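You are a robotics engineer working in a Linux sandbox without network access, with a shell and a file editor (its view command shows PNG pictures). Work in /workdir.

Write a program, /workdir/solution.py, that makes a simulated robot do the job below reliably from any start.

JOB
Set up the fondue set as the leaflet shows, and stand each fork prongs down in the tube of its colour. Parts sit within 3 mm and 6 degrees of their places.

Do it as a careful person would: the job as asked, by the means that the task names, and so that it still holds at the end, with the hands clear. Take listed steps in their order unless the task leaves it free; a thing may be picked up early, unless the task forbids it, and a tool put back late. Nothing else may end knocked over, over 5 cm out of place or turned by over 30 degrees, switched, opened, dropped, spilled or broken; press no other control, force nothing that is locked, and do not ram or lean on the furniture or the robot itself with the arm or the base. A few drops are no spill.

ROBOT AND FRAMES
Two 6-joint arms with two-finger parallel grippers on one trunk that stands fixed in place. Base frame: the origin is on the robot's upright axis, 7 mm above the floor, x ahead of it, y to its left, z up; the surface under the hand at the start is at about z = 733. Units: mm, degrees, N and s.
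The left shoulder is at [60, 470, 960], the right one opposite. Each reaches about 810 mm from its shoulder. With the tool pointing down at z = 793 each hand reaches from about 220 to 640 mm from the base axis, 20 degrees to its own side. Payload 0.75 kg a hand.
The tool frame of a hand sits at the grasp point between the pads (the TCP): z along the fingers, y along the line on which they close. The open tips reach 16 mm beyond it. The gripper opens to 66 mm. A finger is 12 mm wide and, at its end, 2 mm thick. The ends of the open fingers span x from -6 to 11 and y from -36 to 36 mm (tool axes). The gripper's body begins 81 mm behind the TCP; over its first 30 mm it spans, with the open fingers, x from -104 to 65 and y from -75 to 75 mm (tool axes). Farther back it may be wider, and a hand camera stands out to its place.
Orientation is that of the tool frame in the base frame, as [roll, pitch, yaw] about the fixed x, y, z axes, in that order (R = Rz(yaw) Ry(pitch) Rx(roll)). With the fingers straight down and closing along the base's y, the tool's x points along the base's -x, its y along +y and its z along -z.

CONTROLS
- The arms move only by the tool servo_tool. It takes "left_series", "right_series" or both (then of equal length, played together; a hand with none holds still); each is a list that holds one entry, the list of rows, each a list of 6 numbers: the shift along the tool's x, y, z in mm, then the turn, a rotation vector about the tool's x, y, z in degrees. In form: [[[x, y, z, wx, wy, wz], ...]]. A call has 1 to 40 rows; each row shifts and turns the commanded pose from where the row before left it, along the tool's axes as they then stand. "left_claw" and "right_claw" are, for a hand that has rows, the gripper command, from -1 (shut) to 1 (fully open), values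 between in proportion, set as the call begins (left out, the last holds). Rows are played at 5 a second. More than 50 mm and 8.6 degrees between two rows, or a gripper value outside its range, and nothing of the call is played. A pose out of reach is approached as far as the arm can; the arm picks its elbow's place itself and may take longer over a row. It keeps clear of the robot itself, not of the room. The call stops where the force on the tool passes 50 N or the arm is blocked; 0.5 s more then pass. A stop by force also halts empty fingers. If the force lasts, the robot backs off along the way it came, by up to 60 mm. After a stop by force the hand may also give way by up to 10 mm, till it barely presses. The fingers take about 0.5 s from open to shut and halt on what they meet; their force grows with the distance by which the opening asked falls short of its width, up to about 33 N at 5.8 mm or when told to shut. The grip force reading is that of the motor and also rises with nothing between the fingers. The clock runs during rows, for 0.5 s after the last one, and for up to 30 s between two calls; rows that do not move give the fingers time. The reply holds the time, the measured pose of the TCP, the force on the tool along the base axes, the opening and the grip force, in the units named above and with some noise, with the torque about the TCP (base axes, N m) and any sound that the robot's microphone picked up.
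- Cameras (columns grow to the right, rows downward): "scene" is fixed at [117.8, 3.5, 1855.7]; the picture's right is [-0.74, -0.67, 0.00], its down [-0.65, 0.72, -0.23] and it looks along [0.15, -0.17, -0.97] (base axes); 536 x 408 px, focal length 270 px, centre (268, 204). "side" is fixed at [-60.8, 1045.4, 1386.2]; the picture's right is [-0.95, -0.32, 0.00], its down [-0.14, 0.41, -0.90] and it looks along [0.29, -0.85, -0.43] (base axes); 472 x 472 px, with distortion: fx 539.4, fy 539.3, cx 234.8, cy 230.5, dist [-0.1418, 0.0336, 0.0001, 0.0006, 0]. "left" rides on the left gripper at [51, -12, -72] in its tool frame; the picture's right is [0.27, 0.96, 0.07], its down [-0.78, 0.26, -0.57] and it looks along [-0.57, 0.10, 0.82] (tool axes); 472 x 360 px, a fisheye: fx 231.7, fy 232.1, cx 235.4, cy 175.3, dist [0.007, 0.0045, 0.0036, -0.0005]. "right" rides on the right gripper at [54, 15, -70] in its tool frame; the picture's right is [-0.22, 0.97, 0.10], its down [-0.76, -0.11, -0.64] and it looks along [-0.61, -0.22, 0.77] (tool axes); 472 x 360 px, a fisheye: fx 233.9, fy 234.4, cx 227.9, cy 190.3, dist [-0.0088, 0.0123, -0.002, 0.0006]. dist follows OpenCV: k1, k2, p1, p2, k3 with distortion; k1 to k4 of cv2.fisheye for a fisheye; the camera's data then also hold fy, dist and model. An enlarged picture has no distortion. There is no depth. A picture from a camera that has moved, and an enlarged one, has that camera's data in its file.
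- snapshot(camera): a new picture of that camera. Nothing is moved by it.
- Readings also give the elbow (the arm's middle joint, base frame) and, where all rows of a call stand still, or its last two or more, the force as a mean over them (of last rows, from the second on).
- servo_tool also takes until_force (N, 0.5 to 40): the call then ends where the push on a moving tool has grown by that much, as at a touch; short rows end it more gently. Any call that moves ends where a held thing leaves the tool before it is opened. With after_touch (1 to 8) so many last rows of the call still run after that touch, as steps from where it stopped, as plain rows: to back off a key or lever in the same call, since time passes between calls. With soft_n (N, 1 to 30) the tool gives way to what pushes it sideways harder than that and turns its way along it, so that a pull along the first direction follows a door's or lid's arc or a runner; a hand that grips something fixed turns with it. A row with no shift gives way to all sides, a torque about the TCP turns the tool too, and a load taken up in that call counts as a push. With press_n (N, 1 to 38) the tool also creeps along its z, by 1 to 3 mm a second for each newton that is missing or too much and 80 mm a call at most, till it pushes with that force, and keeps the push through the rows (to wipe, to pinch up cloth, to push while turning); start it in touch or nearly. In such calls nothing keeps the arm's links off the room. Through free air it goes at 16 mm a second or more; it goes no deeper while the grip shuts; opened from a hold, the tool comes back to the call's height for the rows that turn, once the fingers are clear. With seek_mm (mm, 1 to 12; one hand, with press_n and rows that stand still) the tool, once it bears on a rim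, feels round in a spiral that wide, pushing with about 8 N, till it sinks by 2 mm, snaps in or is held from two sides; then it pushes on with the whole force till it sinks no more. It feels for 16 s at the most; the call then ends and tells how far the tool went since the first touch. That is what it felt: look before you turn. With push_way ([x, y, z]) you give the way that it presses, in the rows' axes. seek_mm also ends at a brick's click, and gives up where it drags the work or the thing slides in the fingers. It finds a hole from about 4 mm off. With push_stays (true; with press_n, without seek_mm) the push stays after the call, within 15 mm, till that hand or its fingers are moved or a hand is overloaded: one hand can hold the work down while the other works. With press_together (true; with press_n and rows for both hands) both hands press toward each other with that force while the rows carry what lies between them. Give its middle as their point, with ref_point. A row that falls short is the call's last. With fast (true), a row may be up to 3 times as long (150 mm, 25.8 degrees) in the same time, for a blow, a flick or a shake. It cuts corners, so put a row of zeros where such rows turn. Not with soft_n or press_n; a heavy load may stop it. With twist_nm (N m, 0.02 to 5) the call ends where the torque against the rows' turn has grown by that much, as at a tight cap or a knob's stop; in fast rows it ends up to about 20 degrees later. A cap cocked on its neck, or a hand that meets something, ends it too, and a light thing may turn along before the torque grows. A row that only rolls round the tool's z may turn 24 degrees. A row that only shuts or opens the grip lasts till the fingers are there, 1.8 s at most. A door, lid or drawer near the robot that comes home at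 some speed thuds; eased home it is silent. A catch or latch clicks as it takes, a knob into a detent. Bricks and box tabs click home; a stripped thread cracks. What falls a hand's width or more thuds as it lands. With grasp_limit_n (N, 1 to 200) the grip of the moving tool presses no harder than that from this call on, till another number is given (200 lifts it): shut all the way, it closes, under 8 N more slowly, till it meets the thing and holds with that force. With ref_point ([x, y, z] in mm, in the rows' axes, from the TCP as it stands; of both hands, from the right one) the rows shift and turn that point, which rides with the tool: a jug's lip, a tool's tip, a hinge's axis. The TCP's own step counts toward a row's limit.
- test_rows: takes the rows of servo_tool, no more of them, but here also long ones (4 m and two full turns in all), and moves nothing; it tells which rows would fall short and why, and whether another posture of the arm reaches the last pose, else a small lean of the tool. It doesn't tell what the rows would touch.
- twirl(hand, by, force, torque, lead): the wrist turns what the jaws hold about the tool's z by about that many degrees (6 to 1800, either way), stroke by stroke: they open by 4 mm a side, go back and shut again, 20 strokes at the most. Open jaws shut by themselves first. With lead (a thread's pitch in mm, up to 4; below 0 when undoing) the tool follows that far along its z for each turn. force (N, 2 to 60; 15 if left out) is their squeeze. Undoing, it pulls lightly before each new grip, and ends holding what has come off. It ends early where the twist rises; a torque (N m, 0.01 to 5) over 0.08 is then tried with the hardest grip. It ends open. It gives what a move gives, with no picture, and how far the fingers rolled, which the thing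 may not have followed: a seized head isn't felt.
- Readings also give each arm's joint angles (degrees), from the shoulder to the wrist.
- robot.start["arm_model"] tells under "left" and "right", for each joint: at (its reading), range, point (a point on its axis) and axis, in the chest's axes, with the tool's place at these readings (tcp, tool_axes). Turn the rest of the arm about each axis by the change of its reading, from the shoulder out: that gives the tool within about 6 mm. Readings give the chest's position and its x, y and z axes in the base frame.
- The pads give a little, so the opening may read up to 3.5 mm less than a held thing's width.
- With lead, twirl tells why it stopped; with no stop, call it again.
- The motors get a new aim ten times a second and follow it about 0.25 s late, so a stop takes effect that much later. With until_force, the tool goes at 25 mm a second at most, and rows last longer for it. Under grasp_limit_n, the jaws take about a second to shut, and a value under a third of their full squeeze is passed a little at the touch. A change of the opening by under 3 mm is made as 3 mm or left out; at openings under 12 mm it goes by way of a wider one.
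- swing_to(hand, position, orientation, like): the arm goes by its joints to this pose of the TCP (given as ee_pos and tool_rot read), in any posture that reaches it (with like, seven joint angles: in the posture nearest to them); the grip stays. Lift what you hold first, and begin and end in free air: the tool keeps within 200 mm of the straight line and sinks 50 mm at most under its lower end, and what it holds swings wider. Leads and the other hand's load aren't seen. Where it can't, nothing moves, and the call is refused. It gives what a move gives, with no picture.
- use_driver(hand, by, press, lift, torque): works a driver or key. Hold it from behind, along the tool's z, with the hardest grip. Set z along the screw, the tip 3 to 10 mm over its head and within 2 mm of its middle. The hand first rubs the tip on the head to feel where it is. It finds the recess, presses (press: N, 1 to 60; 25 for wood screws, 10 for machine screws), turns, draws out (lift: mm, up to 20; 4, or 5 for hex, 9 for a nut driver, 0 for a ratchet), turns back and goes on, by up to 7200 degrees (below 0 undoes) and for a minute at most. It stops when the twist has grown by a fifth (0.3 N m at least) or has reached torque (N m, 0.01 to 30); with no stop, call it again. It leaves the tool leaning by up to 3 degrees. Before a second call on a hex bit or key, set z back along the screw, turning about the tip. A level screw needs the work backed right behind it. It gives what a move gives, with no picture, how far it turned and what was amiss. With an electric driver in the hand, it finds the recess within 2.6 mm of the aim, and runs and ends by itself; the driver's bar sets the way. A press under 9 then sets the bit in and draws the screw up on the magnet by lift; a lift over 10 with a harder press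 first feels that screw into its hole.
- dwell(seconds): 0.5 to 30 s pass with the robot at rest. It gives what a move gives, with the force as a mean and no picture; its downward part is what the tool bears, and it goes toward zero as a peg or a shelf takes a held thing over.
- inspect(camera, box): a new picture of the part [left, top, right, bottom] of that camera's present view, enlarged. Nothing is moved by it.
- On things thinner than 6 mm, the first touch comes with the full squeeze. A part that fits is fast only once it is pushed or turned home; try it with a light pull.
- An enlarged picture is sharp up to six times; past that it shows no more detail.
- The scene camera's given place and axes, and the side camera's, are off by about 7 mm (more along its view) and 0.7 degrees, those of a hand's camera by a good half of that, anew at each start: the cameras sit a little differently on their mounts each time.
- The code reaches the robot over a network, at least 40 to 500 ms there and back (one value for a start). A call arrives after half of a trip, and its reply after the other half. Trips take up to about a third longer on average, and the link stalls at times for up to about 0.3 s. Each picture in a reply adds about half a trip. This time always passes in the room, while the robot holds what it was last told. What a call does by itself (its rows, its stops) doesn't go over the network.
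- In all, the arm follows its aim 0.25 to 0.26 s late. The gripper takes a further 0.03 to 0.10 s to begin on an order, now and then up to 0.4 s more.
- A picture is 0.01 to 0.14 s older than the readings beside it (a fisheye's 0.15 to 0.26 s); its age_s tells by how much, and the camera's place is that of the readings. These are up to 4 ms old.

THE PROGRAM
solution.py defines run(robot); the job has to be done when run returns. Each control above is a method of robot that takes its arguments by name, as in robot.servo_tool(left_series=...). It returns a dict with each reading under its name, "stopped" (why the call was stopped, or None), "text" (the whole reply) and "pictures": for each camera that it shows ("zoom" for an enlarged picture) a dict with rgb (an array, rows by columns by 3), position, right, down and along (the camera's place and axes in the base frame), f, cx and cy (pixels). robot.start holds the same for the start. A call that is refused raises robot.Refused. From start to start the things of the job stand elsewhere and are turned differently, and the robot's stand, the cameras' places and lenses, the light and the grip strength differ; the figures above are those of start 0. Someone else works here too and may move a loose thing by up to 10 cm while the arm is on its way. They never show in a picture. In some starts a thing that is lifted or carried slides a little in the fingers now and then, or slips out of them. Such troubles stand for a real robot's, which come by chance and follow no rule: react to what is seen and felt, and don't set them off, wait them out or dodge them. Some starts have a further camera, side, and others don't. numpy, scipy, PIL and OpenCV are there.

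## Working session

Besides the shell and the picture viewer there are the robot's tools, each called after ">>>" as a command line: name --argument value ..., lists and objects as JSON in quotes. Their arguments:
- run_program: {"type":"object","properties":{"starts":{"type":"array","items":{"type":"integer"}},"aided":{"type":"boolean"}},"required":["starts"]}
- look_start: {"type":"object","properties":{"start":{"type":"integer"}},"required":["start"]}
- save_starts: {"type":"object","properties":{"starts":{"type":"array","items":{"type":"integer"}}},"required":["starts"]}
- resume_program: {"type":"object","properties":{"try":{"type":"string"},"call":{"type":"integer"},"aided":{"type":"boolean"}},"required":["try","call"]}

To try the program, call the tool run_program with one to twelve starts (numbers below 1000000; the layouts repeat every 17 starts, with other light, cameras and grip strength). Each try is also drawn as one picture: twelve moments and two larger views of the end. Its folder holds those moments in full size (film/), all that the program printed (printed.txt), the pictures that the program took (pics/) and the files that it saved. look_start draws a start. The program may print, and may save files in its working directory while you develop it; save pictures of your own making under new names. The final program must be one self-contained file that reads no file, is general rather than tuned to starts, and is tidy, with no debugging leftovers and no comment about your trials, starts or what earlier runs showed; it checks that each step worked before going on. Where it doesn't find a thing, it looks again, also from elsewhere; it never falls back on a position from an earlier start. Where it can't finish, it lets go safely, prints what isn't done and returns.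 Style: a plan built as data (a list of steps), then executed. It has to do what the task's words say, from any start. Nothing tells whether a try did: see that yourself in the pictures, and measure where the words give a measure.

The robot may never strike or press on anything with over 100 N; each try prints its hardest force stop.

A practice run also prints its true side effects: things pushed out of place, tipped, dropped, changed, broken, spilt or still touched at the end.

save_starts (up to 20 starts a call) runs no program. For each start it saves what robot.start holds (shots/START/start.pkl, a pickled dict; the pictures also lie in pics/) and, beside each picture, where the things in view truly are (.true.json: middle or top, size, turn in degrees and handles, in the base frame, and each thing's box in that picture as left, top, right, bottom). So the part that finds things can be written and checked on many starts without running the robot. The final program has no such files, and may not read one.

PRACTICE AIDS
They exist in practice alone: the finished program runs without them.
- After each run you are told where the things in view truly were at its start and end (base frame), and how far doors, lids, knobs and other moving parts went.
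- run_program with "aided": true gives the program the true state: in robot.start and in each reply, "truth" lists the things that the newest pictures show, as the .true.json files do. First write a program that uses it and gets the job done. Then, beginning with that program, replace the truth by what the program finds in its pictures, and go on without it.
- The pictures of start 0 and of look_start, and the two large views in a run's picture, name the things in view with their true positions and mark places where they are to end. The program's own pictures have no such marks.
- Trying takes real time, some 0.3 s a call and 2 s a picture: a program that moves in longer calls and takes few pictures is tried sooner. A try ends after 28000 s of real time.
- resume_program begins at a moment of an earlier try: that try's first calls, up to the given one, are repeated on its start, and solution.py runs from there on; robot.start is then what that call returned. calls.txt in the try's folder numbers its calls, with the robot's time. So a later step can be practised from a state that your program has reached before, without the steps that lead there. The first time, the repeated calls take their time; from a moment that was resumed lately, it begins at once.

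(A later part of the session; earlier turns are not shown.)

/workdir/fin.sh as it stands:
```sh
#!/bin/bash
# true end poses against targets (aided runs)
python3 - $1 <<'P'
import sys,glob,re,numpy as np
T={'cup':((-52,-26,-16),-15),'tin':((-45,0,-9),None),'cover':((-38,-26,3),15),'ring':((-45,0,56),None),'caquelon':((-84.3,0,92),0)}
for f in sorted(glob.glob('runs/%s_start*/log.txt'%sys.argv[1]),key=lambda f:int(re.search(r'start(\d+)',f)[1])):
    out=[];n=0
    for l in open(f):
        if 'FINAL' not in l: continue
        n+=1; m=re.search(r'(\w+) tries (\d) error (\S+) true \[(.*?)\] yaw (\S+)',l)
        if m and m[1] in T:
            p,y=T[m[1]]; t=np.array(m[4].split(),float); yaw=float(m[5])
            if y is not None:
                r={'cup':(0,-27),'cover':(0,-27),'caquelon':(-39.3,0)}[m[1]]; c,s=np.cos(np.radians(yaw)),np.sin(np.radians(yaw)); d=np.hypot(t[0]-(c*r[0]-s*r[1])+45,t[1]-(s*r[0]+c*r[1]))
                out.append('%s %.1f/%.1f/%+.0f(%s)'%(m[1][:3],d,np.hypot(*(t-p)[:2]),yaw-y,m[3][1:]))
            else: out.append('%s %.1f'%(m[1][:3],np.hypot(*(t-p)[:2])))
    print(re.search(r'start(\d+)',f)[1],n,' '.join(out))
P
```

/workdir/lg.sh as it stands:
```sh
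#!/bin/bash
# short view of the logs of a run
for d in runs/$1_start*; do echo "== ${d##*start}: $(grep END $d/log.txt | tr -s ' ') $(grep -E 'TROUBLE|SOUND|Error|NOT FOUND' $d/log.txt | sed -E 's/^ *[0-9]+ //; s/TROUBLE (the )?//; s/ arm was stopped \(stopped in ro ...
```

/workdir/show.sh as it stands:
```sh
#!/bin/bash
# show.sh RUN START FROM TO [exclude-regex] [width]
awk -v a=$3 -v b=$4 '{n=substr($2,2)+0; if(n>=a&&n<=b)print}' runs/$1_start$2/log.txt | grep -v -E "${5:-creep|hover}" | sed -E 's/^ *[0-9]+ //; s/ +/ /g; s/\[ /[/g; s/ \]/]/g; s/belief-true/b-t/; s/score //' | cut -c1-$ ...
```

>>> run_program --starts '[52,53,54,55,56,57,58,59,60,61,62,63]' --aided true

```text
start 52: the program ran to its end; ended at 1417 s after 968 calls; force stops 0; side effects: none; picture: runs/042_start52/film.png
truly, at the start (base frame, mm): slate slab middle [549.0, -80.0, 782.0], turned -78.0 degrees; burner cup middle [376.0, -150.0, 749.0], turned 120.0 degrees; fuel paste tin middle [356.0, -282.0, 752.0], turned 31.0 degrees; burner cover middle [338.0, -12.0, 746.0], turned -145.0 degrees; stove leg middle [388.0, -404.0, 788.0], turned 178.0 degrees; stove leg middle [376.0, -445.0, 788.0], turned -36.0 degrees; stove leg middle [364.0, -485.0, 788.0], turned 86.0 degrees; iron ring middle [573.0, 199.0, 753.0], turned 104.0 degrees; small caquelon middle [590.0, -385.0, 772.0], turned -138.0 degrees; long fork middle [286.0, 196.0, 744.0], turned 98.0 degrees; long fork middle [441.0, 258.0, 744.0], turned -76.0 degrees; long fork middle [324.0, 271.0, 744.0], turned -81.0 degrees; long fork middle [373.0, 223.0, 744.0], turned 89.0 degrees; leg block middle [376.0, -445.0, 751.0], turned -106.0 degrees; wooden rest middle [576.0, 196.0, 744.0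], turned -86.0 degrees
truly, at the end (base frame, mm): slate slab middle [548.0, -81.0, 782.0], turned -77.0 degrees; burner cup middle [511.0, -36.0, 766.0], turned -94.0 degrees; fuel paste tin middle [538.0, -39.0, 773.0], turned 156.0 degrees; burner cover middle [514.0, -52.0, 785.0], turned -62.0 degrees; stove leg middle [518.0, -101.0, 800.0], turned -63.0 degrees; stove leg middle [494.0, 12.0, 800.0], turned -52.0 degrees; stove leg middle [603.0, -23.0, 800.0], turned 8.0 degrees; iron ring middle [539.0, -37.0, 838.0], turned 42.0 degrees; small caquelon middle [530.0, 2.0, 874.0], turned -78.0 degrees; long fork middle [637.0, -176.0, 858.0], turned 177.0 degrees; long fork middle [509.0, -205.0, 858.0], turned -76.0 degrees; long fork middle [594.0, -180.0, 858.0], turned -90.0 degrees; long fork middle [555.0, -194.0, 858.0], turned -75.0 degrees; leg block middle [375.0, -444.0, 751.0], turned -107.0 degrees
The fondue set is set up.

start 53: the program ran to its end; ended at 1807 s after 1077 calls; force stops 0; side effects: none; picture: runs/042_start53/film.png
truly, at the start (base frame, mm): slate slab middle [560.0, -86.0, 777.0], turned -77.0 degrees; burner cup middle [345.0, -143.0, 744.0], turned -177.0 degrees; fuel paste tin middle [405.0, -233.0, 747.0], turned -73.0 degrees; burner cover middle [353.0, 48.0, 741.0], turned -29.0 degrees; stove leg middle [435.0, -406.0, 783.0], turned -150.0 degrees; stove leg middle [425.0, -447.0, 783.0], turned -45.0 degrees; stove leg middle [415.0, -487.0, 783.0], turned 27.0 degrees; iron ring middle [544.0, 169.0, 748.0], turned -54.0 degrees; small caquelon middle [642.0, -370.0, 767.0], turned -102.0 degrees; long fork middle [326.0, 221.0, 739.0], turned 84.0 degrees; long fork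 middle [281.0, 134.0, 739.0], turned 90.0 degrees; long fork middle [374.0, 223.0, 739.0], turned 96.0 degrees; long fork middle [441.0, 231.0, 739.0], turned 79.0 degrees; wooden rest middle [541.0, 173.0, 739.0], turned -89.0 degrees; leg block middle [425.0, -447.0, 746.0], turned -104.0 degrees
truly, at the end (base frame, mm): slate slab middle [514.0, -133.0, 777.0], turned -77.0 degrees; burner cup middle [477.0, -89.0, 761.0], turned -92.0 degrees; fuel paste tin middle [504.0, -89.0, 768.0], turned -17.0 degrees; burner cover middle [481.0, -102.0, 780.0], turned -62.0 degrees; stove leg middle [485.0, -153.0, 795.0], turned -123.0 degrees; stove leg middle [458.0, -42.0, 795.0], turned -64.0 degrees; stove leg middle [567.0, -74.0, 795.0], turned 6.0 degrees; iron ring middle [504.0, -90.0, 833.0], turned 164.0 degrees; small caquelon middle [495.0, -52.0, 869.0], turned -76.0 degrees; long fork middle [606.0, -232.0, 853.0], turned -89.0 degrees; long fork middle [471.0, -258.0, 853.0], turned -75.0 degrees; long fork middle [566.0, -236.0, 853.0], turned -87.0 degrees; long fork middle [523.0, -246.0, 853.0], turned -76.0 degrees; leg block middle [425.0, -447.0, 746.0], turned -104.0 degrees
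The fondue set is set up.

start 54: the program ran to its end; ended at 1400 s after 1012 calls; force stops 0; side effects: none; picture: runs/042_start54/film.png
truly, at the start (base frame, mm): slate slab middle [547.0, -91.0, 776.0], turned 177.0 degrees; burner cup middle [296.0, -63.0, 743.0], turned 179.0 degrees; fuel paste tin middle [285.0, -183.0, 746.0], turned -112.0 degrees; burner cover middle [326.0, 72.0, 740.0], turned 14.0 degrees; stove leg middle [269.0, -297.0, 782.0], turned 29.0 degrees; stove leg middle [276.0, -338.0, 782.0], turned 55.0 degrees; stove leg middle [283.0, -379.0, 782.0], turned -73.0 degrees; iron ring middle [542.0, 241.0, 747.0], turned -71.0 degrees; small caquelon middle [504.0, -301.0, 766.0], turned -160.0 degrees; long fork middle [246.0, 277.0, 738.0], turned -93.0 degrees; long fork middle [316.0, 297.0, 738.0], turned 88.0 degrees; long fork middle [403.0, 296.0, 738.0], turned 83.0 degrees; long fork middle [349.0, 297.0, 738.0], turned -95.0 degrees; wooden rest middle [538.0, 238.0, 738.0], turned -92.0 degrees; leg block middle [276.0, -338.0, 745.0], turned -81.0 degrees
truly, at the end (base frame, mm): slate slab middle [545.0, -92.0, 776.0], turned 176.0 degrees; burner cup middle [597.0, -70.0, 760.0], turned 162.0 degrees; fuel paste tin middle [589.0, -95.0, 767.0], turned 35.0 degrees; burner cover middle [583.0, -69.0, 779.0], turned -168.0 degrees; stove leg middle [649.0, -66.0, 794.0], turned -179.0 degrees; stove leg middle [535.0, -59.0, 794.0], turned -153.0 degrees; stove leg middle [585.0, -161.0, 794.0], turned 94.0 degrees; iron ring middle [590.0, -96.0, 832.0], turned -63.0 degrees; small caquelon middle [629.0, -98.0, 868.0], turned 176.0 degrees; long fork middle [430.0, -150.0, 852.0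], turned 145.0 degrees; long fork middle [431.0, -19.0, 852.0], turned 174.0 degrees; long fork middle [436.0, -110.0, 852.0], turned 160.0 degrees; long fork middle [434.0, -66.0, 852.0], turned 176.0 degrees
The fondue set is set up.

start 55: the program ran to its end; ended at 1453 s after 1018 calls; force stops 0; side effects: none; picture: runs/042_start55/film.png
truly, at the start (base frame, mm): slate slab middle [515.0, -206.0, 775.0], turned -113.0 degrees; burner cup middle [333.0, -193.0, 742.0], turned 149.0 degrees; fuel paste tin middle [317.0, -329.0, 745.0], turned 64.0 degrees; burner cover middle [349.0, -19.0, 739.0], turned -15.0 degrees; stove leg middle [300.0, -448.0, 781.0], turned -49.0 degrees; stove leg middle [292.0, -489.0, 781.0], turned -78.0 degrees; stove leg middle [285.0, -531.0, 781.0], turned -134.0 degrees; iron ring middle [561.0, 109.0, 746.0], turned 67.0 degrees; small caquelon middle [488.0, -586.0, 765.0], turned 29.0 degrees; long fork middle [483.0, 188.0, 737.0], turned -111.0 degrees; long fork middle [442.0, 163.0, 737.0], turned -110.0 degrees; long fork middle [382.0, 157.0, 737.0], turned -104.0 degrees; long fork middle [331.0, 144.0, 737.0], turned -100.0 degrees; wooden rest middle [562.0, 105.0, 737.0], turned -124.0 degrees; leg block middle [292.0, -489.0, 744.0], turned -100.0 degrees
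truly, at the end (base frame, mm): slate slab middle [516.0, -205.0, 775.0], turned -113.0 degrees; burner cup middle [513.0, -146.0, 759.0], turned -130.0 degrees; fuel paste tin middle [533.0, -164.0, 766.0], turned -18.0 degrees; burner cover middle [507.0, -159.0, 778.0], turned -98.0 degrees; stove leg middle [481.0, -204.0, 793.0], turned 86.0 degrees; stove leg middle [525.0, -98.0, 793.0], turned -133.0 degrees; stove leg middle [594.0, -190.0, 793.0], turned -179.0 degrees; iron ring middle [533.0, -165.0, 831.0], turned 7.0 degrees; small caquelon middle [548.0, -128.0, 867.0], turned -112.0 degrees; long fork middle [527.0, -335.0, 851.0], turned -97.0 degrees; long fork middle [341.0, -361.0, 737.0], turned -164.0 degrees; long fork middle [489.0, -312.0, 851.0], turned 127.0 degrees; long fork middle [449.0, -295.0, 851.0], turned 142.0 degrees; leg block middle [292.0, -489.0, 744.0], turned -100.0 degrees
The fondue set is set up.

start 56: the program ran to its end; ended at 2025 s after 1172 calls; force stops 0; side effects: none; picture: runs/042_start56/film.png
truly, at the start (base frame, mm): slate slab middle [527.0, -100.0, 776.0], turned -85.0 degrees; burner cup middle [293.0, -116.0, 744.0], turned 173.0 degrees; fuel paste tin middle [357.0, -267.0, 747.0], turned -21.0 degrees; burner cover middle [324.0, 44.0, 740.0], turned 166.0 degrees; stove leg middle [356.0, -345.0, 782.0], turned -82.0 degrees; stove leg middle [327.0, -375.0, 782.0], turned -135.0 degrees; stove leg middle [298.0, -406.0, 782.0], turned -68.0 degrees; iron ring middle [562.0, 226.0, 747.0], turned -21.0 degrees; small caquelon middle [534.0, -416.0, 766.0], turned 102.0 degrees; long fork middle [428.0, 275.0, 739.0], turned -84.0 degrees; long fork middle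 [323.0, 244.0, 739.0], turned -100.0 degrees; long fork middle [369.0, 289.0, 739.0], turned -96.0 degrees; long fork middle [263.0, 251.0, 739.0], turned -107.0 degrees; wooden rest middle [559.0, 224.0, 739.0], turned -62.0 degrees; leg block middle [327.0, -375.0, 745.0], turned -133.0 degrees
truly, at the end (base frame, mm): slate slab middle [527.0, -100.0, 776.0], turned -85.0 degrees; burner cup middle [497.0, -49.0, 761.0], turned -101.0 degrees; fuel paste tin middle [523.0, -54.0, 768.0], turned 27.0 degrees; burner cover middle [497.0, -63.0, 779.0], turned -70.0 degrees; stove leg middle [495.0, -115.0, 794.0], turned 51.0 degrees; stove leg middle [485.0, -1.0, 794.0], turned -176.0 degrees; stove leg middle [588.0, -50.0, 794.0], turned -147.0 degrees; iron ring middle [522.0, -56.0, 832.0], turned -85.0 degrees; small caquelon middle [519.0, -16.0, 868.0], turned -85.0 degrees; long fork middle [606.0, -206.0, 852.0], turned -96.0 degrees; long fork middle [470.0, -220.0, 852.0], turned -71.0 degrees; long fork middle [558.0, -217.0, 852.0], turned 3.0 degrees; long fork middle [517.0, -210.0, 852.0], turned 140.0 degrees
The fondue set is set up.

start 57: the program ran to its end; ended at 1981 s after 1088 calls; force stops 0; side effects: none; picture: runs/042_start57/film.png
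truly, at the start (base frame, mm): slate slab middle [547.0, -30.0, 781.0], turned -83.0 degrees; burner cup middle [344.0, -82.0, 749.0], turned 34.0 degrees; fuel paste tin middle [441.0, -241.0, 752.0], turned -77.0 degrees; burner cover middle [313.0, 98.0, 745.0], turned 12.0 degrees; stove leg middle [455.0, -372.0, 787.0], turned -111.0 degrees; stove leg middle [464.0, -413.0, 787.0], turned 32.0 degrees; stove leg middle [473.0, -454.0, 787.0], turned -16.0 degrees; iron ring middle [604.0, 241.0, 752.0], turned 108.0 degrees; small caquelon middle [628.0, -323.0, 771.0], turned -5.0 degrees; long fork middle [381.0, 231.0, 744.0], turned -90.0 degrees; long fork middle [338.0, 303.0, 744.0], turned 94.0 degrees; long fork middle [305.0, 322.0, 744.0], turned 93.0 degrees; long fork middle [438.0, 260.0, 744.0], turned -90.0 degrees; wooden rest middle [602.0, 244.0, 744.0], turned -94.0 degrees; leg block middle [464.0, -413.0, 750.0], turned -78.0 degrees
truly, at the end (base frame, mm): slate slab middle [547.0, -30.0, 781.0], turned -83.0 degrees; burner cup middle [514.0, 19.0, 766.0], turned -98.0 degrees; fuel paste tin middle [540.0, 14.0, 773.0], turned -8.0 degrees; burner cover middle [515.0, 3.0, 784.0], turned -68.0 degrees; stove leg middle [607.0, 23.0, 799.0], turned -7.0 degrees; stove leg middle [501.0, 67.0, 799.0], turned 154.0 degrees; stove leg middle [515.0, -46.0, 799.0], turned -50.0 degrees; iron ring middle [542.0, 15.0, 837.0], turned 37.0 degrees; small caquelon middle [537.0, 54.0, 873.0], turned -83.0 degrees; long fork middle [626.0, -132.0, 857.0], turned 174.0 degrees; long fork middle [496.0, -149.0, 857.0], turned 143.0 degrees; long fork middle [577.0, -139.0, 857.0], turned 161.0 degrees; long fork middle [538.0, -145.0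, 857.0], turned 157.0 degrees
The fondue set is set up.

start 58: the program ran to its end; ended at 1820 s after 1267 calls; force stops 0; side effects: none; picture: runs/042_start58/film.png
truly, at the start (base frame, mm): slate slab middle [634.0, -161.0, 782.0], turned -107.0 degrees; burner cup middle [452.0, -151.0, 750.0], turned -100.0 degrees; fuel paste tin middle [441.0, -282.0, 753.0], turned -127.0 degrees; burner cover middle [443.0, -8.0, 746.0], turned 160.0 degrees; stove leg middle [404.0, -379.0, 788.0], turned -172.0 degrees; stove leg middle [421.0, -418.0, 788.0], turned -131.0 degrees; stove leg middle [438.0, -456.0, 788.0], turned -89.0 degrees; iron ring middle [656.0, 147.0, 753.0], turned 92.0 degrees; small caquelon middle [594.0, -505.0, 772.0], turned 93.0 degrees; long fork middle [456.0, 189.0, 745.0], turned -103.0 degrees; long fork middle [500.0, 160.0, 745.0], turned -94.0 degrees; long fork middle [534.0, 99.0, 745.0], turned -92.0 degrees; long fork middle [412.0, 184.0, 745.0], turned -91.0 degrees; leg block middle [421.0, -418.0, 751.0], turned -67.0 degrees; wooden rest middle [654.0, 151.0, 745.0], turned -106.0 degrees
truly, at the end (base frame, mm): slate slab middle [635.0, -160.0, 782.0], turned -108.0 degrees; burner cup middle [627.0, -102.0, 767.0], turned -123.0 degrees; fuel paste tin middle [650.0, -117.0, 774.0], turned -56.0 degrees; burner cover middle [624.0, -116.0, 785.0], turned -93.0 degrees; stove leg middle [712.0, -137.0, 800.0], turned -62.0 degrees; stove leg middle [635.0, -53.0, 800.0], turned -52.0 degrees; stove leg middle [600.0, -162.0, 800.0], turned -131.0 degrees; iron ring middle [649.0, -118.0, 838.0], turned 12.0 degrees; small caquelon middle [660.0, -80.0, 874.0], turned -107.0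 degrees; long fork middle [661.0, -285.0, 858.0], turned -120.0 degrees; long fork middle [540.0, -246.0, 858.0], turned 133.0 degrees; long fork middle [625.0, -275.0, 858.0], turned -104.0 degrees; long fork middle [585.0, -264.0, 858.0], turned 135.0 degrees
The fondue set is set up.

start 59: the program ran to its end; ended at 2027 s after 1264 calls; force stops 0; side effects: none; picture: runs/042_start59/film.png
truly, at the start (base frame, mm): slate slab middle [553.0, -72.0, 778.0], turned -84.0 degrees; burner cup middle [324.0, -60.0, 746.0], turned -71.0 degrees; fuel paste tin middle [343.0, -275.0, 749.0], turned 35.0 degrees; burner cover middle [381.0, 43.0, 742.0], turned 24.0 degrees; stove leg middle [350.0, -390.0, 784.0], turned -95.0 degrees; stove leg middle [340.0, -431.0, 784.0], turned 130.0 degrees; stove leg middle [329.0, -471.0, 784.0], turned -102.0 degrees; iron ring middle [564.0, 224.0, 749.0], turned 83.0 degrees; small caquelon middle [600.0, -397.0, 768.0], turned -7.0 degrees; long fork middle [276.0, 312.0, 741.0], turned 97.0 degrees; long fork middle [322.0, 255.0, 741.0], turned 93.0 degrees; long fork middle [380.0, 244.0, 741.0], turned 86.0 degrees; long fork middle [433.0, 269.0, 741.0], turned 76.0 degrees; wooden rest middle [566.0, 219.0, 741.0], turned -112.0 degrees; leg block middle [340.0, -431.0, 747.0], turned -105.0 degrees
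truly, at the end (base frame, mm): slate slab middle [553.0, -72.0, 778.0], turned -84.0 degrees; burner cup middle [522.0, -24.0, 763.0], turned -99.0 degrees; fuel paste tin middle [549.0, -29.0, 770.0], turned 177.0 degrees; burner cover middle [523.0, -38.0, 781.0], turned -68.0 degrees; stove leg middle [522.0, -88.0, 796.0], turned -3.0 degrees; stove leg middle [509.0, 25.0, 796.0], turned 2.0 degrees; stove leg middle [614.0, -20.0, 796.0], turned -141.0 degrees; iron ring middle [549.0, -27.0, 834.0], turned 37.0 degrees; small caquelon middle [545.0, 12.0, 870.0], turned -84.0 degrees; long fork middle [636.0, -178.0, 854.0], turned -114.0 degrees; long fork middle [500.0, -190.0, 855.0], turned -83.0 degrees; long fork middle [587.0, -186.0, 854.0], turned -93.0 degrees; long fork middle [549.0, -186.0, 854.0], turned -97.0 degrees; leg block middle [340.0, -430.0, 747.0], turned -104.0 degrees
The fondue set is set up.

start 60: the program ran to its end; ended at 1594 s after 1087 calls; force stops 0; side effects: none; picture: runs/042_start60/film.png
truly, at the start (base frame, mm): slate slab middle [534.0, -162.0, 774.0], turned -38.0 degrees; burner cup middle [326.0, -186.0, 742.0], turned 163.0 degrees; fuel paste tin middle [277.0, -350.0, 745.0], turned -77.0 degrees; burner cover middle [322.0, -28.0, 738.0], turned -7.0 degrees; stove leg middle [299.0, -434.0, 780.0], turned 160.0 degrees; stove leg middle [289.0, -475.0, 780.0], turned -79.0 degrees; stove leg middle [280.0, -516.0, 780.0], turned 171.0 degrees; iron ring middle [575.0, 72.0, 745.0], turned 78.0 degrees; small caquelon middle [549.0, -533.0, 764.0], turned 73.0 degrees; long fork middle [338.0, 198.0, 737.0], turned -82.0 degrees; long fork middle [424.0, 104.0, 737.0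], turned 88.0 degrees; long fork middle [376.0, 202.0, 737.0], turned 100.0 degrees; long fork middle [273.0, 189.0, 737.0], turned -90.0 degrees; leg block middle [289.0, -475.0, 743.0], turned -103.0 degrees; wooden rest middle [572.0, 72.0, 737.0], turned -95.0 degrees
truly, at the end (base frame, mm): slate slab middle [534.0, -162.0, 774.0], turned -38.0 degrees; burner cup middle [477.0, -150.0, 759.0], turned -53.0 degrees; fuel paste tin middle [500.0, -133.0, 766.0], turned 155.0 degrees; burner cover middle [488.0, -158.0, 777.0], turned -23.0 degrees; stove leg middle [433.0, -125.0, 792.0], turned 16.0 degrees; stove leg middle [523.0, -195.0, 792.0], turned -138.0 degrees; stove leg middle [539.0, -82.0, 792.0], turned 130.0 degrees; iron ring middle [498.0, -134.0, 830.0], turned -158.0 degrees; small caquelon middle [468.0, -110.0, 866.0], turned -39.0 degrees; long fork middle [665.0, -181.0, 850.0], turned -113.0 degrees; long fork middle [576.0, -282.0, 850.0], turned -97.0 degrees; long fork middle [635.0, -213.0, 850.0], turned -111.0 degrees; long fork middle [611.0, -244.0, 850.0], turned 143.0 degrees; leg block middle [289.0, -474.0, 743.0], turned -103.0 degrees
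The fondue set is set up.

start 61: the program ran to its end; ended at 1720 s after 1230 calls; force stops 0; side effects: none; picture: runs/042_start61/film.png
truly, at the start (base frame, mm): slate slab middle [589.0, -117.0, 780.0], turned -91.0 degrees; burner cup middle [346.0, -156.0, 747.0], turned 173.0 degrees; fuel paste tin middle [451.0, -310.0, 750.0], turned -51.0 degrees; burner cover middle [358.0, -29.0, 744.0], turned 57.0 degrees; stove leg middle [467.0, -402.0, 786.0], turned -102.0 degrees; stove leg middle [468.0, -444.0, 786.0], turned 35.0 degrees; stove leg middle [469.0, -486.0, 786.0], turned 162.0 degrees; iron ring middle [623.0, 125.0, 751.0], turned 100.0 degrees; small caquelon middle [716.0, -427.0, 770.0], turned 2.0 degrees; long fork middle [424.0, 169.0, 742.0], turned -101.0 degrees; long fork middle [396.0, 185.0, 742.0], turned -95.0 degrees; long fork middle [282.0, 171.0, 742.0], turned -87.0 degrees; long fork middle [333.0, 225.0, 742.0], turned -73.0 degrees; leg block middle [468.0, -444.0, 749.0], turned -89.0 degrees; wooden rest middle [625.0, 130.0, 742.0], turned -104.0 degrees
truly, at the end (base frame, mm): slate slab middle [586.0, -118.0, 780.0], turned -90.0 degrees; burner cup middle [559.0, -67.0, 764.0], turned -103.0 degrees; fuel paste tin middle [585.0, -73.0, 771.0], turned -5.0 degrees; burner cover middle [559.0, -81.0, 783.0], turned -74.0 degrees; stove leg middle [651.0, -73.0, 798.0], turned -16.0 degrees; stove leg middle [552.0, -17.0, 798.0], turned 123.0 degrees; stove leg middle [553.0, -131.0, 798.0], turned -80.0 degrees; iron ring middle [585.0, -74.0, 836.0], turned 30.0 degrees; small caquelon middle [583.0, -32.0, 872.0], turned -89.0 degrees; long fork middle [657.0, -233.0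, 856.0], turned 167.0 degrees; long fork middle [521.0, -231.0, 856.0], turned 151.0 degrees; long fork middle [602.0, -230.0, 856.0], turned 155.0 degrees; long fork middle [567.0, -227.0, 856.0], turned 150.0 degrees
The fondue set is set up.

start 62: the program ran to its end; ended at 1920 s after 1053 calls; force stops 0; side effects: none; picture: runs/042_start62/film.png
truly, at the start (base frame, mm): slate slab middle [603.0, -80.0, 782.0], turned -89.0 degrees; burner cup middle [427.0, -173.0, 749.0], turned 102.0 degrees; fuel paste tin middle [283.0, -184.0, 752.0], turned -94.0 degrees; burner cover middle [373.0, -43.0, 746.0], turned -12.0 degrees; stove leg middle [371.0, -355.0, 788.0], turned -54.0 degrees; stove leg middle [389.0, -393.0, 788.0], turned 44.0 degrees; stove leg middle [408.0, -430.0, 788.0], turned 103.0 degrees; iron ring middle [548.0, 250.0, 753.0], turned -65.0 degrees; small caquelon middle [583.0, -382.0, 772.0], turned 50.0 degrees; long fork middle [366.0, 249.0, 744.0], turned -98.0 degrees; long fork middle [268.0, 284.0, 744.0], turned 96.0 degrees; long fork middle [309.0, 263.0, 744.0], turned -81.0 degrees; long fork middle [422.0, 274.0, 744.0], turned 93.0 degrees; leg block middle [389.0, -393.0, 751.0], turned -64.0 degrees
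truly, at the end (base frame, mm): slate slab middle [564.0, -95.0, 782.0], turned -90.0 degrees; burner cup middle [539.0, -42.0, 766.0], turned -105.0 degrees; fuel paste tin middle [565.0, -49.0, 773.0], turned 129.0 degrees; burner cover middle [539.0, -55.0, 785.0], turned -75.0 degrees; stove leg middle [630.0, -50.0, 800.0], turned 50.0 degrees; stove leg middle [531.0, 8.0, 800.0], turned 124.0 degrees; stove leg middle [531.0, -107.0, 800.0], turned -147.0 degrees; iron ring middle [564.0, -50.0, 838.0], turned 149.0 degrees; small caquelon middle [564.0, -10.0, 874.0], turned -90.0 degrees; long fork middle [629.0, -201.0, 858.0], turned -103.0 degrees; long fork middle [498.0, -202.0, 858.0], turned 134.0 degrees; long fork middle [587.0, -206.0, 858.0], turned -89.0 degrees; long fork middle [542.0, -206.0, 858.0], turned -89.0 degrees
The fondue set is set up.

start 63: the program ran to its end; ended at 1528 s after 989 calls; force stops 0; side effects: none; picture: runs/042_start63/film.png
truly, at the start (base frame, mm): slate slab middle [593.0, -117.0, 782.0], turned -89.0 degrees; burner cup middle [368.0, -137.0, 749.0], turned 144.0 degrees; fuel paste tin middle [352.0, -282.0, 752.0], turned 106.0 degrees; burner cover middle [357.0, 0.0, 746.0], turned -82.0 degrees; stove leg middle [389.0, -476.0, 788.0], turned -102.0 degrees; stove leg middle [363.0, -509.0, 788.0], turned -85.0 degrees; stove leg middle [336.0, -542.0, 788.0], turned -9.0 degrees; iron ring middle [547.0, 158.0, 753.0], turned 125.0 degrees; small caquelon middle [565.0, -406.0, 772.0], turned -179.0 degrees; long fork middle [360.0, 208.0, 744.0], turned -94.0 degrees; long fork middle [407.0, 202.0, 744.0], turned -89.0 degrees; long fork middle [325.0, 198.0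, 744.0], turned -89.0 degrees; long fork middle [445.0, 208.0, 744.0], turned -93.0 degrees; leg block middle [363.0, -509.0, 751.0], turned -128.0 degrees; wooden rest middle [547.0, 160.0, 744.0], turned -78.0 degrees
truly, at the end (base frame, mm): slate slab middle [593.0, -117.0, 782.0], turned -89.0 degrees; burner cup middle [566.0, -66.0, 766.0], turned -104.0 degrees; fuel paste tin middle [591.0, -72.0, 773.0], turned -102.0 degrees; burner cover middle [566.0, -79.0, 785.0], turned -74.0 degrees; stove leg middle [560.0, -130.0, 800.0], turned -135.0 degrees; stove leg middle [558.0, -16.0, 800.0], turned -136.0 degrees; stove leg middle [658.0, -71.0, 800.0], turned -74.0 degrees; iron ring middle [592.0, -73.0, 838.0], turned 151.0 degrees; small caquelon middle [591.0, -33.0, 874.0], turned -89.0 degrees; long fork middle [666.0, -225.0, 858.0], turned -118.0 degrees; long fork middle [525.0, -231.0, 858.0], turned -87.0 degrees; long fork middle [622.0, -230.0, 858.0], turned -102.0 degrees; long fork middle [573.0, -229.0, 858.0], turned -89.0 degrees; leg block middle [362.0, -508.0, 751.0], turned -127.0 degrees
The fondue set is set up.
```

```bash
cd /workdir; ./lg.sh 042; ./fin.sh 042
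```

```text
== 52:  1416 #968 END real 1417 
    tin 0.52 cov 0.59  offers+2
== 53:  1803 #1077 END real 1723 #39 slab isn't where it was;
   cove* 1.4/2.2; cup* 0.1/0.7;  cov 0.50 caq 0.46  offers+2
== 54:  1398 #1012 END real 1469 #70 burner cup isn't where it was;
     offers+5
== 55:  1452 #1018 END real 1493 #1003 SOUND heard: thud;
     offers+3
== 56:  2020 #1172 END real 1870 #42 left camera doesn't show the fingers;#85 left camera doesn't show the fingers;
   cup* 0.0/1.0;   offers+4
== 57:  1975 #1088 END real 1823 
   cove* 2.7/0.8;  cov 0.55 gre 0.53  offers+0
== 58:  1818 #1267 END real 1763 
   cove* 2.3/0.2; cup* 0.1/1.0;  cov 0.87 cov 0.77  offers+3
== 59:  2025 #1264 END real 2016 #920 green fork doesn't go into its place;
     offers+17
== 60:  1592 #1087 END real 1588 #823 yellow fork isn't where it was;#841 yellow fork isn't where it was;#972 yellow fork isn't where it was;
   yell 34.8/3.1;   offers+0
== 61:  1719 #1230 END real 1837 
    leg 0.66 leg 0.76 caq 0.95 caq 0.71 gre 0.58  offers+5
== 62:  1914 #1053 END real 1723 
   slab 3.6/0.1;  cov 0.52  offers+0
== 63:  1525 #989 END real 1500 
     offers+1
52 12 cup 0.7/0.2/-2(.19) tin 1.8 cov 2.2/2.2/+0(.59) rin 1.1 caq 0.7/1.3/-1(.36)
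53 12 cup 0.8/0.8/+0(.12) tin 0.2 cov 1.0/0.9/+0(.18) rin 0.9 caq 1.2/1.1/+1(.45)
54 12 cup 1.4/1.7/+1(.19) tin 0.9 cov 1.3/1.7/+1(.33) rin 0.9 caq 0.1/0.1/+0(.11)
55 12 cup 0.2/1.1/-2(.51) tin 0.7 cov 0.8/0.9/+0(.33) rin 1.5 caq 0.9/1.1/+1(.11)
56 12 cup 1.1/1.5/-1(.41) tin 1.2 cov 1.6/1.7/+0(.36) rin 1.3 caq 0.6/0.6/+0(.07)
57 12 cup 1.0/1.1/+0(.26) tin 1.7 cov 2.1/2.1/+0(.65) rin 0.6 caq 0.4/0.4/+0(.21)
58 12 cup 0.9/0.9/+0(.33) tin 1.1 cov 2.0/1.9/+0(.76) rin 0.8 caq 0.5/1.0/+1(.23)
59 12 cup 1.0/1.0/+0(.17) tin 1.9 cov 0.7/1.1/+1(.24) rin 0.7 caq 0.8/0.8/+0(.22)
60 12 cup 0.6/0.5/+0(.33) tin 1.9 cov 1.1/1.1/+0(.38) rin 0.6 caq 0.5/0.4/-1(.31)
61 12 cup 0.7/1.4/+2(.37) tin 1.0 cov 1.2/1.4/+1(.26) rin 1.4 caq 2.9/3.4/+1(.73)
62 12 cup 1.5/1.4/+0(.23) tin 1.4 cov 2.3/2.2/+0(.51) rin 0.0 caq 0.7/0.7/+0(.20)
63 12 cup 0.5/0.5/+0(.12) tin 1.2 cov 0.5/0.6/+0(.22) rin 1.0 caq 0.6/0.6/+0(.08)
```

```bash
cd /workdir && ./show.sh 042 55 940 1018 'creep|FINAL' 175 | tail -70
```

```text
#941 pic 248 slab 0.55 len 936 d [0.2 0.1 -0.2 0. 0. -0.] 
#941 slab tilt 0.2 true [-0. 0. 43.5] yaw 0 tilt 0 b-t [-0. 0. 0.]
#942 pic 249 red fork 0.91 len 99 d [0.6 0.5 0.1 0.2 -0.3 0.9] 
#942 red fork tilt 0.5 true [111.9 -66.6 215.5] yaw -103 tilt 1 b-t [-0.8 1.8 -0.7] inhand [-147.4 -0.4 60.9] sd [2.6 1. 0.3]
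#943 pic 250 slab 0.56 len 803 d [0.2 0. -0.3 0. -0. 0.1] 
#943 pic 250 red fork 0.78 len 273 d [-0.4 2.8 -0.1 2.4 1.7 -1.3] 
#943 red fork tilt 2.4 true [111.9 -66.6 215.5] yaw -103 tilt 1 b-t [1.8 1.4 -0.7]
#944 pic 251 slab 0.00 len 0 d [-0. -0. 0. 0. 0. 0.] MISS
#944 pic 251 red fork 0.00 len 0 d [0. 0. 0. 0. 0. 0.] MISS
#944 red fork tilt 2.4 true [111.9 -66.6 215.5] yaw -103 tilt 1 b-t [1.8 1.4 -0.7] inhand [-146.3 6.3 63.8] sd [1.2 1.5 0.8]
#946 hover 77 [1.1 0.6 78.4]
#948 pic 252 red fork 0.94 len 95 d [2. -2.3 0.1 -2.1 -2.7 1.2] 
#948 red fork tilt 3.3 true [110.1 -67.3 198.5] yaw -102 tilt 3 b-t [-0.7 -0.1 -0.8] inhand [-148.3 0.2 57.6] sd [2.5 1. 0.3]
#949 pic 253 slab 0.57 len 787 d [0.1 -0. -0.1 0. -0. 0.1] 
#949 pic 253 red fork 0.77 len 288 d [-2.1 2.2 0.1 1.9 2.5 -1.3] 
#949 red fork tilt 0.7 true [110.1 -67.3 198.5] yaw -102 tilt 3 b-t [1.7 1.2 -0.8]
#950 pic 254 slab 0.00 len 0 d [-0. 0. 0. 0. 0. 0.] MISS
#950 pic 254 red fork 0.00 len 0 d [0. -0. 0. 0. 0. 0.] MISS
#950 red fork tilt 0.7 true [110.1 -67.3 198.5] yaw -102 tilt 3 b-t [1.7 1.2 -0.8] inhand [-146.2 5.7 63.4] sd [1.2 1.5 0.9]
#951 hover 72.5 [-0.1 -0.2 72.7]
#955 sink [5.6 -0.2 69.1]
#956 hover 77 [-0.9 -0.5 76.2]
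#958 pic 255 red fork 0.96 len 96 d [3.3 -1.9 -0. -1.7 -3.7 1.4] 
#958 red fork tilt 4.0 true [110.8 -69.2 196.5] yaw -103 tilt 4 b-t [-0.3 -0.4 -0.1] inhand [-149.1 0.5 54.3] sd [2.5 1. 0.3]
#959 pic 256 slab 0.58 len 780 d [0.1 -0. -0.1 0. -0. 0.] 
#959 pic 256 red fork 0.78 len 291 d [-2.2 2.3 -0.2 2. 2.4 -1.2] 
#959 red fork tilt 1.1 true [110.8 -69.2 196.5] yaw -103 tilt 4 b-t [2.3 1.1 -0.4]
#960 pic 257 slab 0.00 len 0 d [-0. -0. 0. 0. 0. 0.] MISS
#960 pic 257 red fork 0.00 len 0 d [0. 0. 0. 0. 0. 0.] MISS
#960 red fork tilt 1.1 true [110.8 -69.2 196.5] yaw -103 tilt 4 b-t [2.3 1.1 -0.4] inhand [-147.4 6.3 60.3] sd [1.2 1.5 0.8]
#966 hover 72.5 [-0.1 -0.1 72.5]
#970 sink [3.4 -0.5 68.7]
#971 hover 77 [-0.2 -0. 77.6]
#973 pic 258 red fork 0.93 len 95 d [3.9 -1.4 0.3 -1.2 -3.8 1.7] 
#973 red fork tilt 4.2 true [110.5 -68.3 198.5] yaw -102 tilt 3 b-t [-0.4 -0.8 -0.1] inhand [-150. 2.5 50.2] sd [2.5 1. 0.3]
#974 pic 259 slab 0.57 len 790 d [0.2 0. -0. 0. -0. 0.] 
#974 pic 259 red fork 0.79 len 287 d [-2.7 2.2 -0.5 2. 2.9 -1.2] 
#974 red fork tilt 1.3 true [110.5 -68.3 198.5] yaw -102 tilt 3 b-t [2.2 1.2 -0.7]
#975 pic 260 slab 0.00 len 0 d [0. 0. -0. 0. 0. 0.] MISS
#975 pic 260 red fork 0.00 len 0 d [-0. 0. 0. 0. 0. 0.] MISS
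#975 red fork tilt 1.3 true [110.5 -68.3 198.5] yaw -102 tilt 3 b-t [2.2 1.2 -0.7] inhand [-148.3 8.1 57.7] sd [1.1 1.4 0.8]
#980 hover 72.5 [-0.4 0.4 71.7]
#988 sink [1.9 0.9 3.9]
#990 pic 261 red fork 0.74 len 95 d [4.9 -2.3 0.4 -2.4 -4.7 -0.3] 
#990 red fork tilt 4.8 true [105.1 -68.4 124.5] yaw -104 tilt 4 b-t [-0.4 -2.8 -0.4] inhand [-151.2 1.1 45.2] sd [2.6 1. 0.3]
#991 pic 262 slab 0.56 len 742 d [-0.1 -0. -0.1 0. 0. 0.] 
#991 pic 262 red fork 0.65 len 214 d [-4.5 1.4 0.6 1.1 4. -0.3] 
#991 red fork tilt 0.8 true [105.1 -68.4 124.5] yaw -104 tilt 4 b-t [2.1 0.8 -0.]
#992 pic 263 slab 0.00 len 0 d [0. -0. -0. 0. 0. 0.] MISS
#992 pic 263 red fork 0.00 len 0 d [-0. -0. -0. 0. 0. 0.] MISS
#992 red fork tilt 0.8 true [105.1 -68.4 124.5] yaw -104 tilt 4 b-t [2.1 0.8 -0.] inhand [-147.9 4.6 55.8] sd [0.9 1. 0.3]
#992 entered True 5.1 5.4
#997 hover 2 [2.8 4.1 3.]
#998 sink [1.3 3.7 0.8]
#1000 hover 3.5 [1.2 2.4 4.3]
#1001 sink [1.3 2.8 0.2]
#1002 grip 23.5 -> 23.6 0.1
#1003 SOUND heard: thud
#1003 straight err [0. 0.1 -1.5] 0.3 open 23.6
#1005 pic 264 slab 0.56 len 782 d [0. -0. -0. 0. -0. 0.] 
#1005 pic 264 red fork 0.08 len 264 d [-9.2 -7. 0.1 5.6 -6.9 -4.8] MISS
#1005 red fork tilt 0.2 true [109. -26.5 119.5] yaw -105 tilt 3 b-t [-0.1 -39.4 -0.]
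#1006 pic 265 slab 0.63 len 133 d [-0.3 -0.1 -0.3 -0.1 0. -0.] 
#1006 pic 265 red fork 0.75 len 72 d [-10.3 4.7 1.3 4.2 -7.5 27.3] 
#1006 red fork tilt 7.5 true [109. -26.5 119.5] yaw -105 tilt 3 b-t [4.2 -27.4 0.3]
#1006 DONE red fork error 0.38 [6. 5.3 0.8 -3. -7.7 -78.] true [109. -26.5 119.5] yaw -105 tilt 3 b-t [4.2 -27.4 0.3]
#1018 survey slab 0.66/1445, leaf 0.62/1720, caqu* 0.72/1333, ring* 0.60/519, rest 0.68/1137, bloc 0.61/549, cove* 0.77/60, cup* 0.67/69, tin* 0.00/0, red* 0.41/169, yell* 0.8
#1018 END real 1493
```

```bash
cd /workdir && cat montage.py | head -12; python3 - <<'P'
import cv2,numpy as np
d='runs/042_start55/'
ims=[cv2.resize(cv2.imread(d+'o%03d.jpg'%n),(460,460)) for n in (255,256,261,262,264,265)]
cv2.imwrite('/tmp/m.png',np.vstack([np.hstack(ims[:3]),np.hstack(ims[3:])]))
P
./show.sh 042 55 900 941 'creep|hover' 175 | tail -24
```

```text
import sys, cv2, numpy as np
def montage(files, out, cols=3, w=536):
    ims=[]
    for f in files:
        im=cv2.imread(f) if isinstance(f,str) else f
        s=w/im.shape[1]
        im=cv2.resize(im,None,fx=s,fy=s,interpolation=cv2.INTER_CUBIC if s>1 else cv2.INTER_AREA)
        if isinstance(f,str): cv2.putText(im,'/'.join(f.split('/')[-3:]).replace('/pics','')[-34:],(3,14),0,0.45,(0,255,255),1)
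        ims.append(im)
    h=max(i.shape[0] for i in ims)
    rows=(len(ims)+cols-1)//cols
    M=np.zeros((rows*h,cols*w,3),np.uint8)
#909 red fork tilt 90.0 true [-309.6 -215.1 50.5] yaw 65 tilt 90 b-t [-1.4 0.6 -1.1] inhand [160.6 -0.2 9.3] sd [1.2 0.4 0.3]
#910 travel left err [-1.9 -1.7 -1.9] q [-59 47 72 -3 61 37] open 11.2
#912 pic 243 red fork 0.96 len 155 d [0.1 -0. 0. 0. -0. 0.] 
#912 red fork tilt 90.0 true [-180.3 -276.4 38.5] yaw -113 tilt 90 b-t [-1. -0.4 -0.5] inhand [160.6 -0.2 9.1] sd [1.1 0.4 0.3]
#918 sink [-1.4 1.9 0.5]
#919 grip 23.2 -> 23.2 0.0
#920 straight err [0.4 -1. 1.1] 0.3 open 23.2
#922 pic 244 red fork 0.54 len 215 d [-1.1 -0. 1.8 0. -0.5 -0.3] 
#922 red fork tilt 90.4 true [-183.1 -277.6 5.5] yaw -167 tilt 90 b-t [0.2 0.8 -1.4]
#923 MOVE red fork right cost 0.2 grasp 3 final real 1335
#924 travel right err [-3.1 -1.9 -2.3] q [60 43 78 5 47 -21] open 23.2
#926 pic 245 red fork 0.76 len 193 d [0.7 0.1 -1.9 -0.1 0.1 -0.1] 
#926 red fork tilt 90.3 true [-183.1 -277.6 5.5] yaw -167 tilt 90 b-t [-0.9 0.5 -1.1]
#930 pic 246 red fork 0.87 len 164 d [0.2 -0.1 -0.1 0.1 0. -0.1] 
#930 red fork tilt 90.3 true [-183.1 -277.6 5.5] yaw -167 tilt 90 b-t [-0.9 0.6 -1.]
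#933 sink [-0.2 0.7 0.7]
#934 grip 0 -> 11.2 24.7
#935 straight err [1.5 2.5 2.9] 0.4 open 11.2
#937 pic 247 red fork 1.05 len 100 d [-1.5 -1.2 -1.3 -0.3 0.6 -1.4] 
#937 red fork tilt 89.9 true [-187. -276. 54.5] yaw -16 tilt 91 b-t [-1.6 0.5 -3.1] inhand [-147.1 -1.3 62.] sd [2.7 1.1 0.3]
#938 travel right err [1.4 -0.1 0.] q [59 13 114 -77 86 -48] open 11.2
#939 travel left err [0.7 1. -0.4] q [-38 42 69 -80 56 -21] open 23.2
#941 pic 248 slab 0.55 len 936 d [0.2 0.1 -0.2 0. 0. -0.] 
#941 slab tilt 0.2 true [-0. 0. 43.5] yaw 0 tilt 0 b-t [-0. 0. 0.]
```

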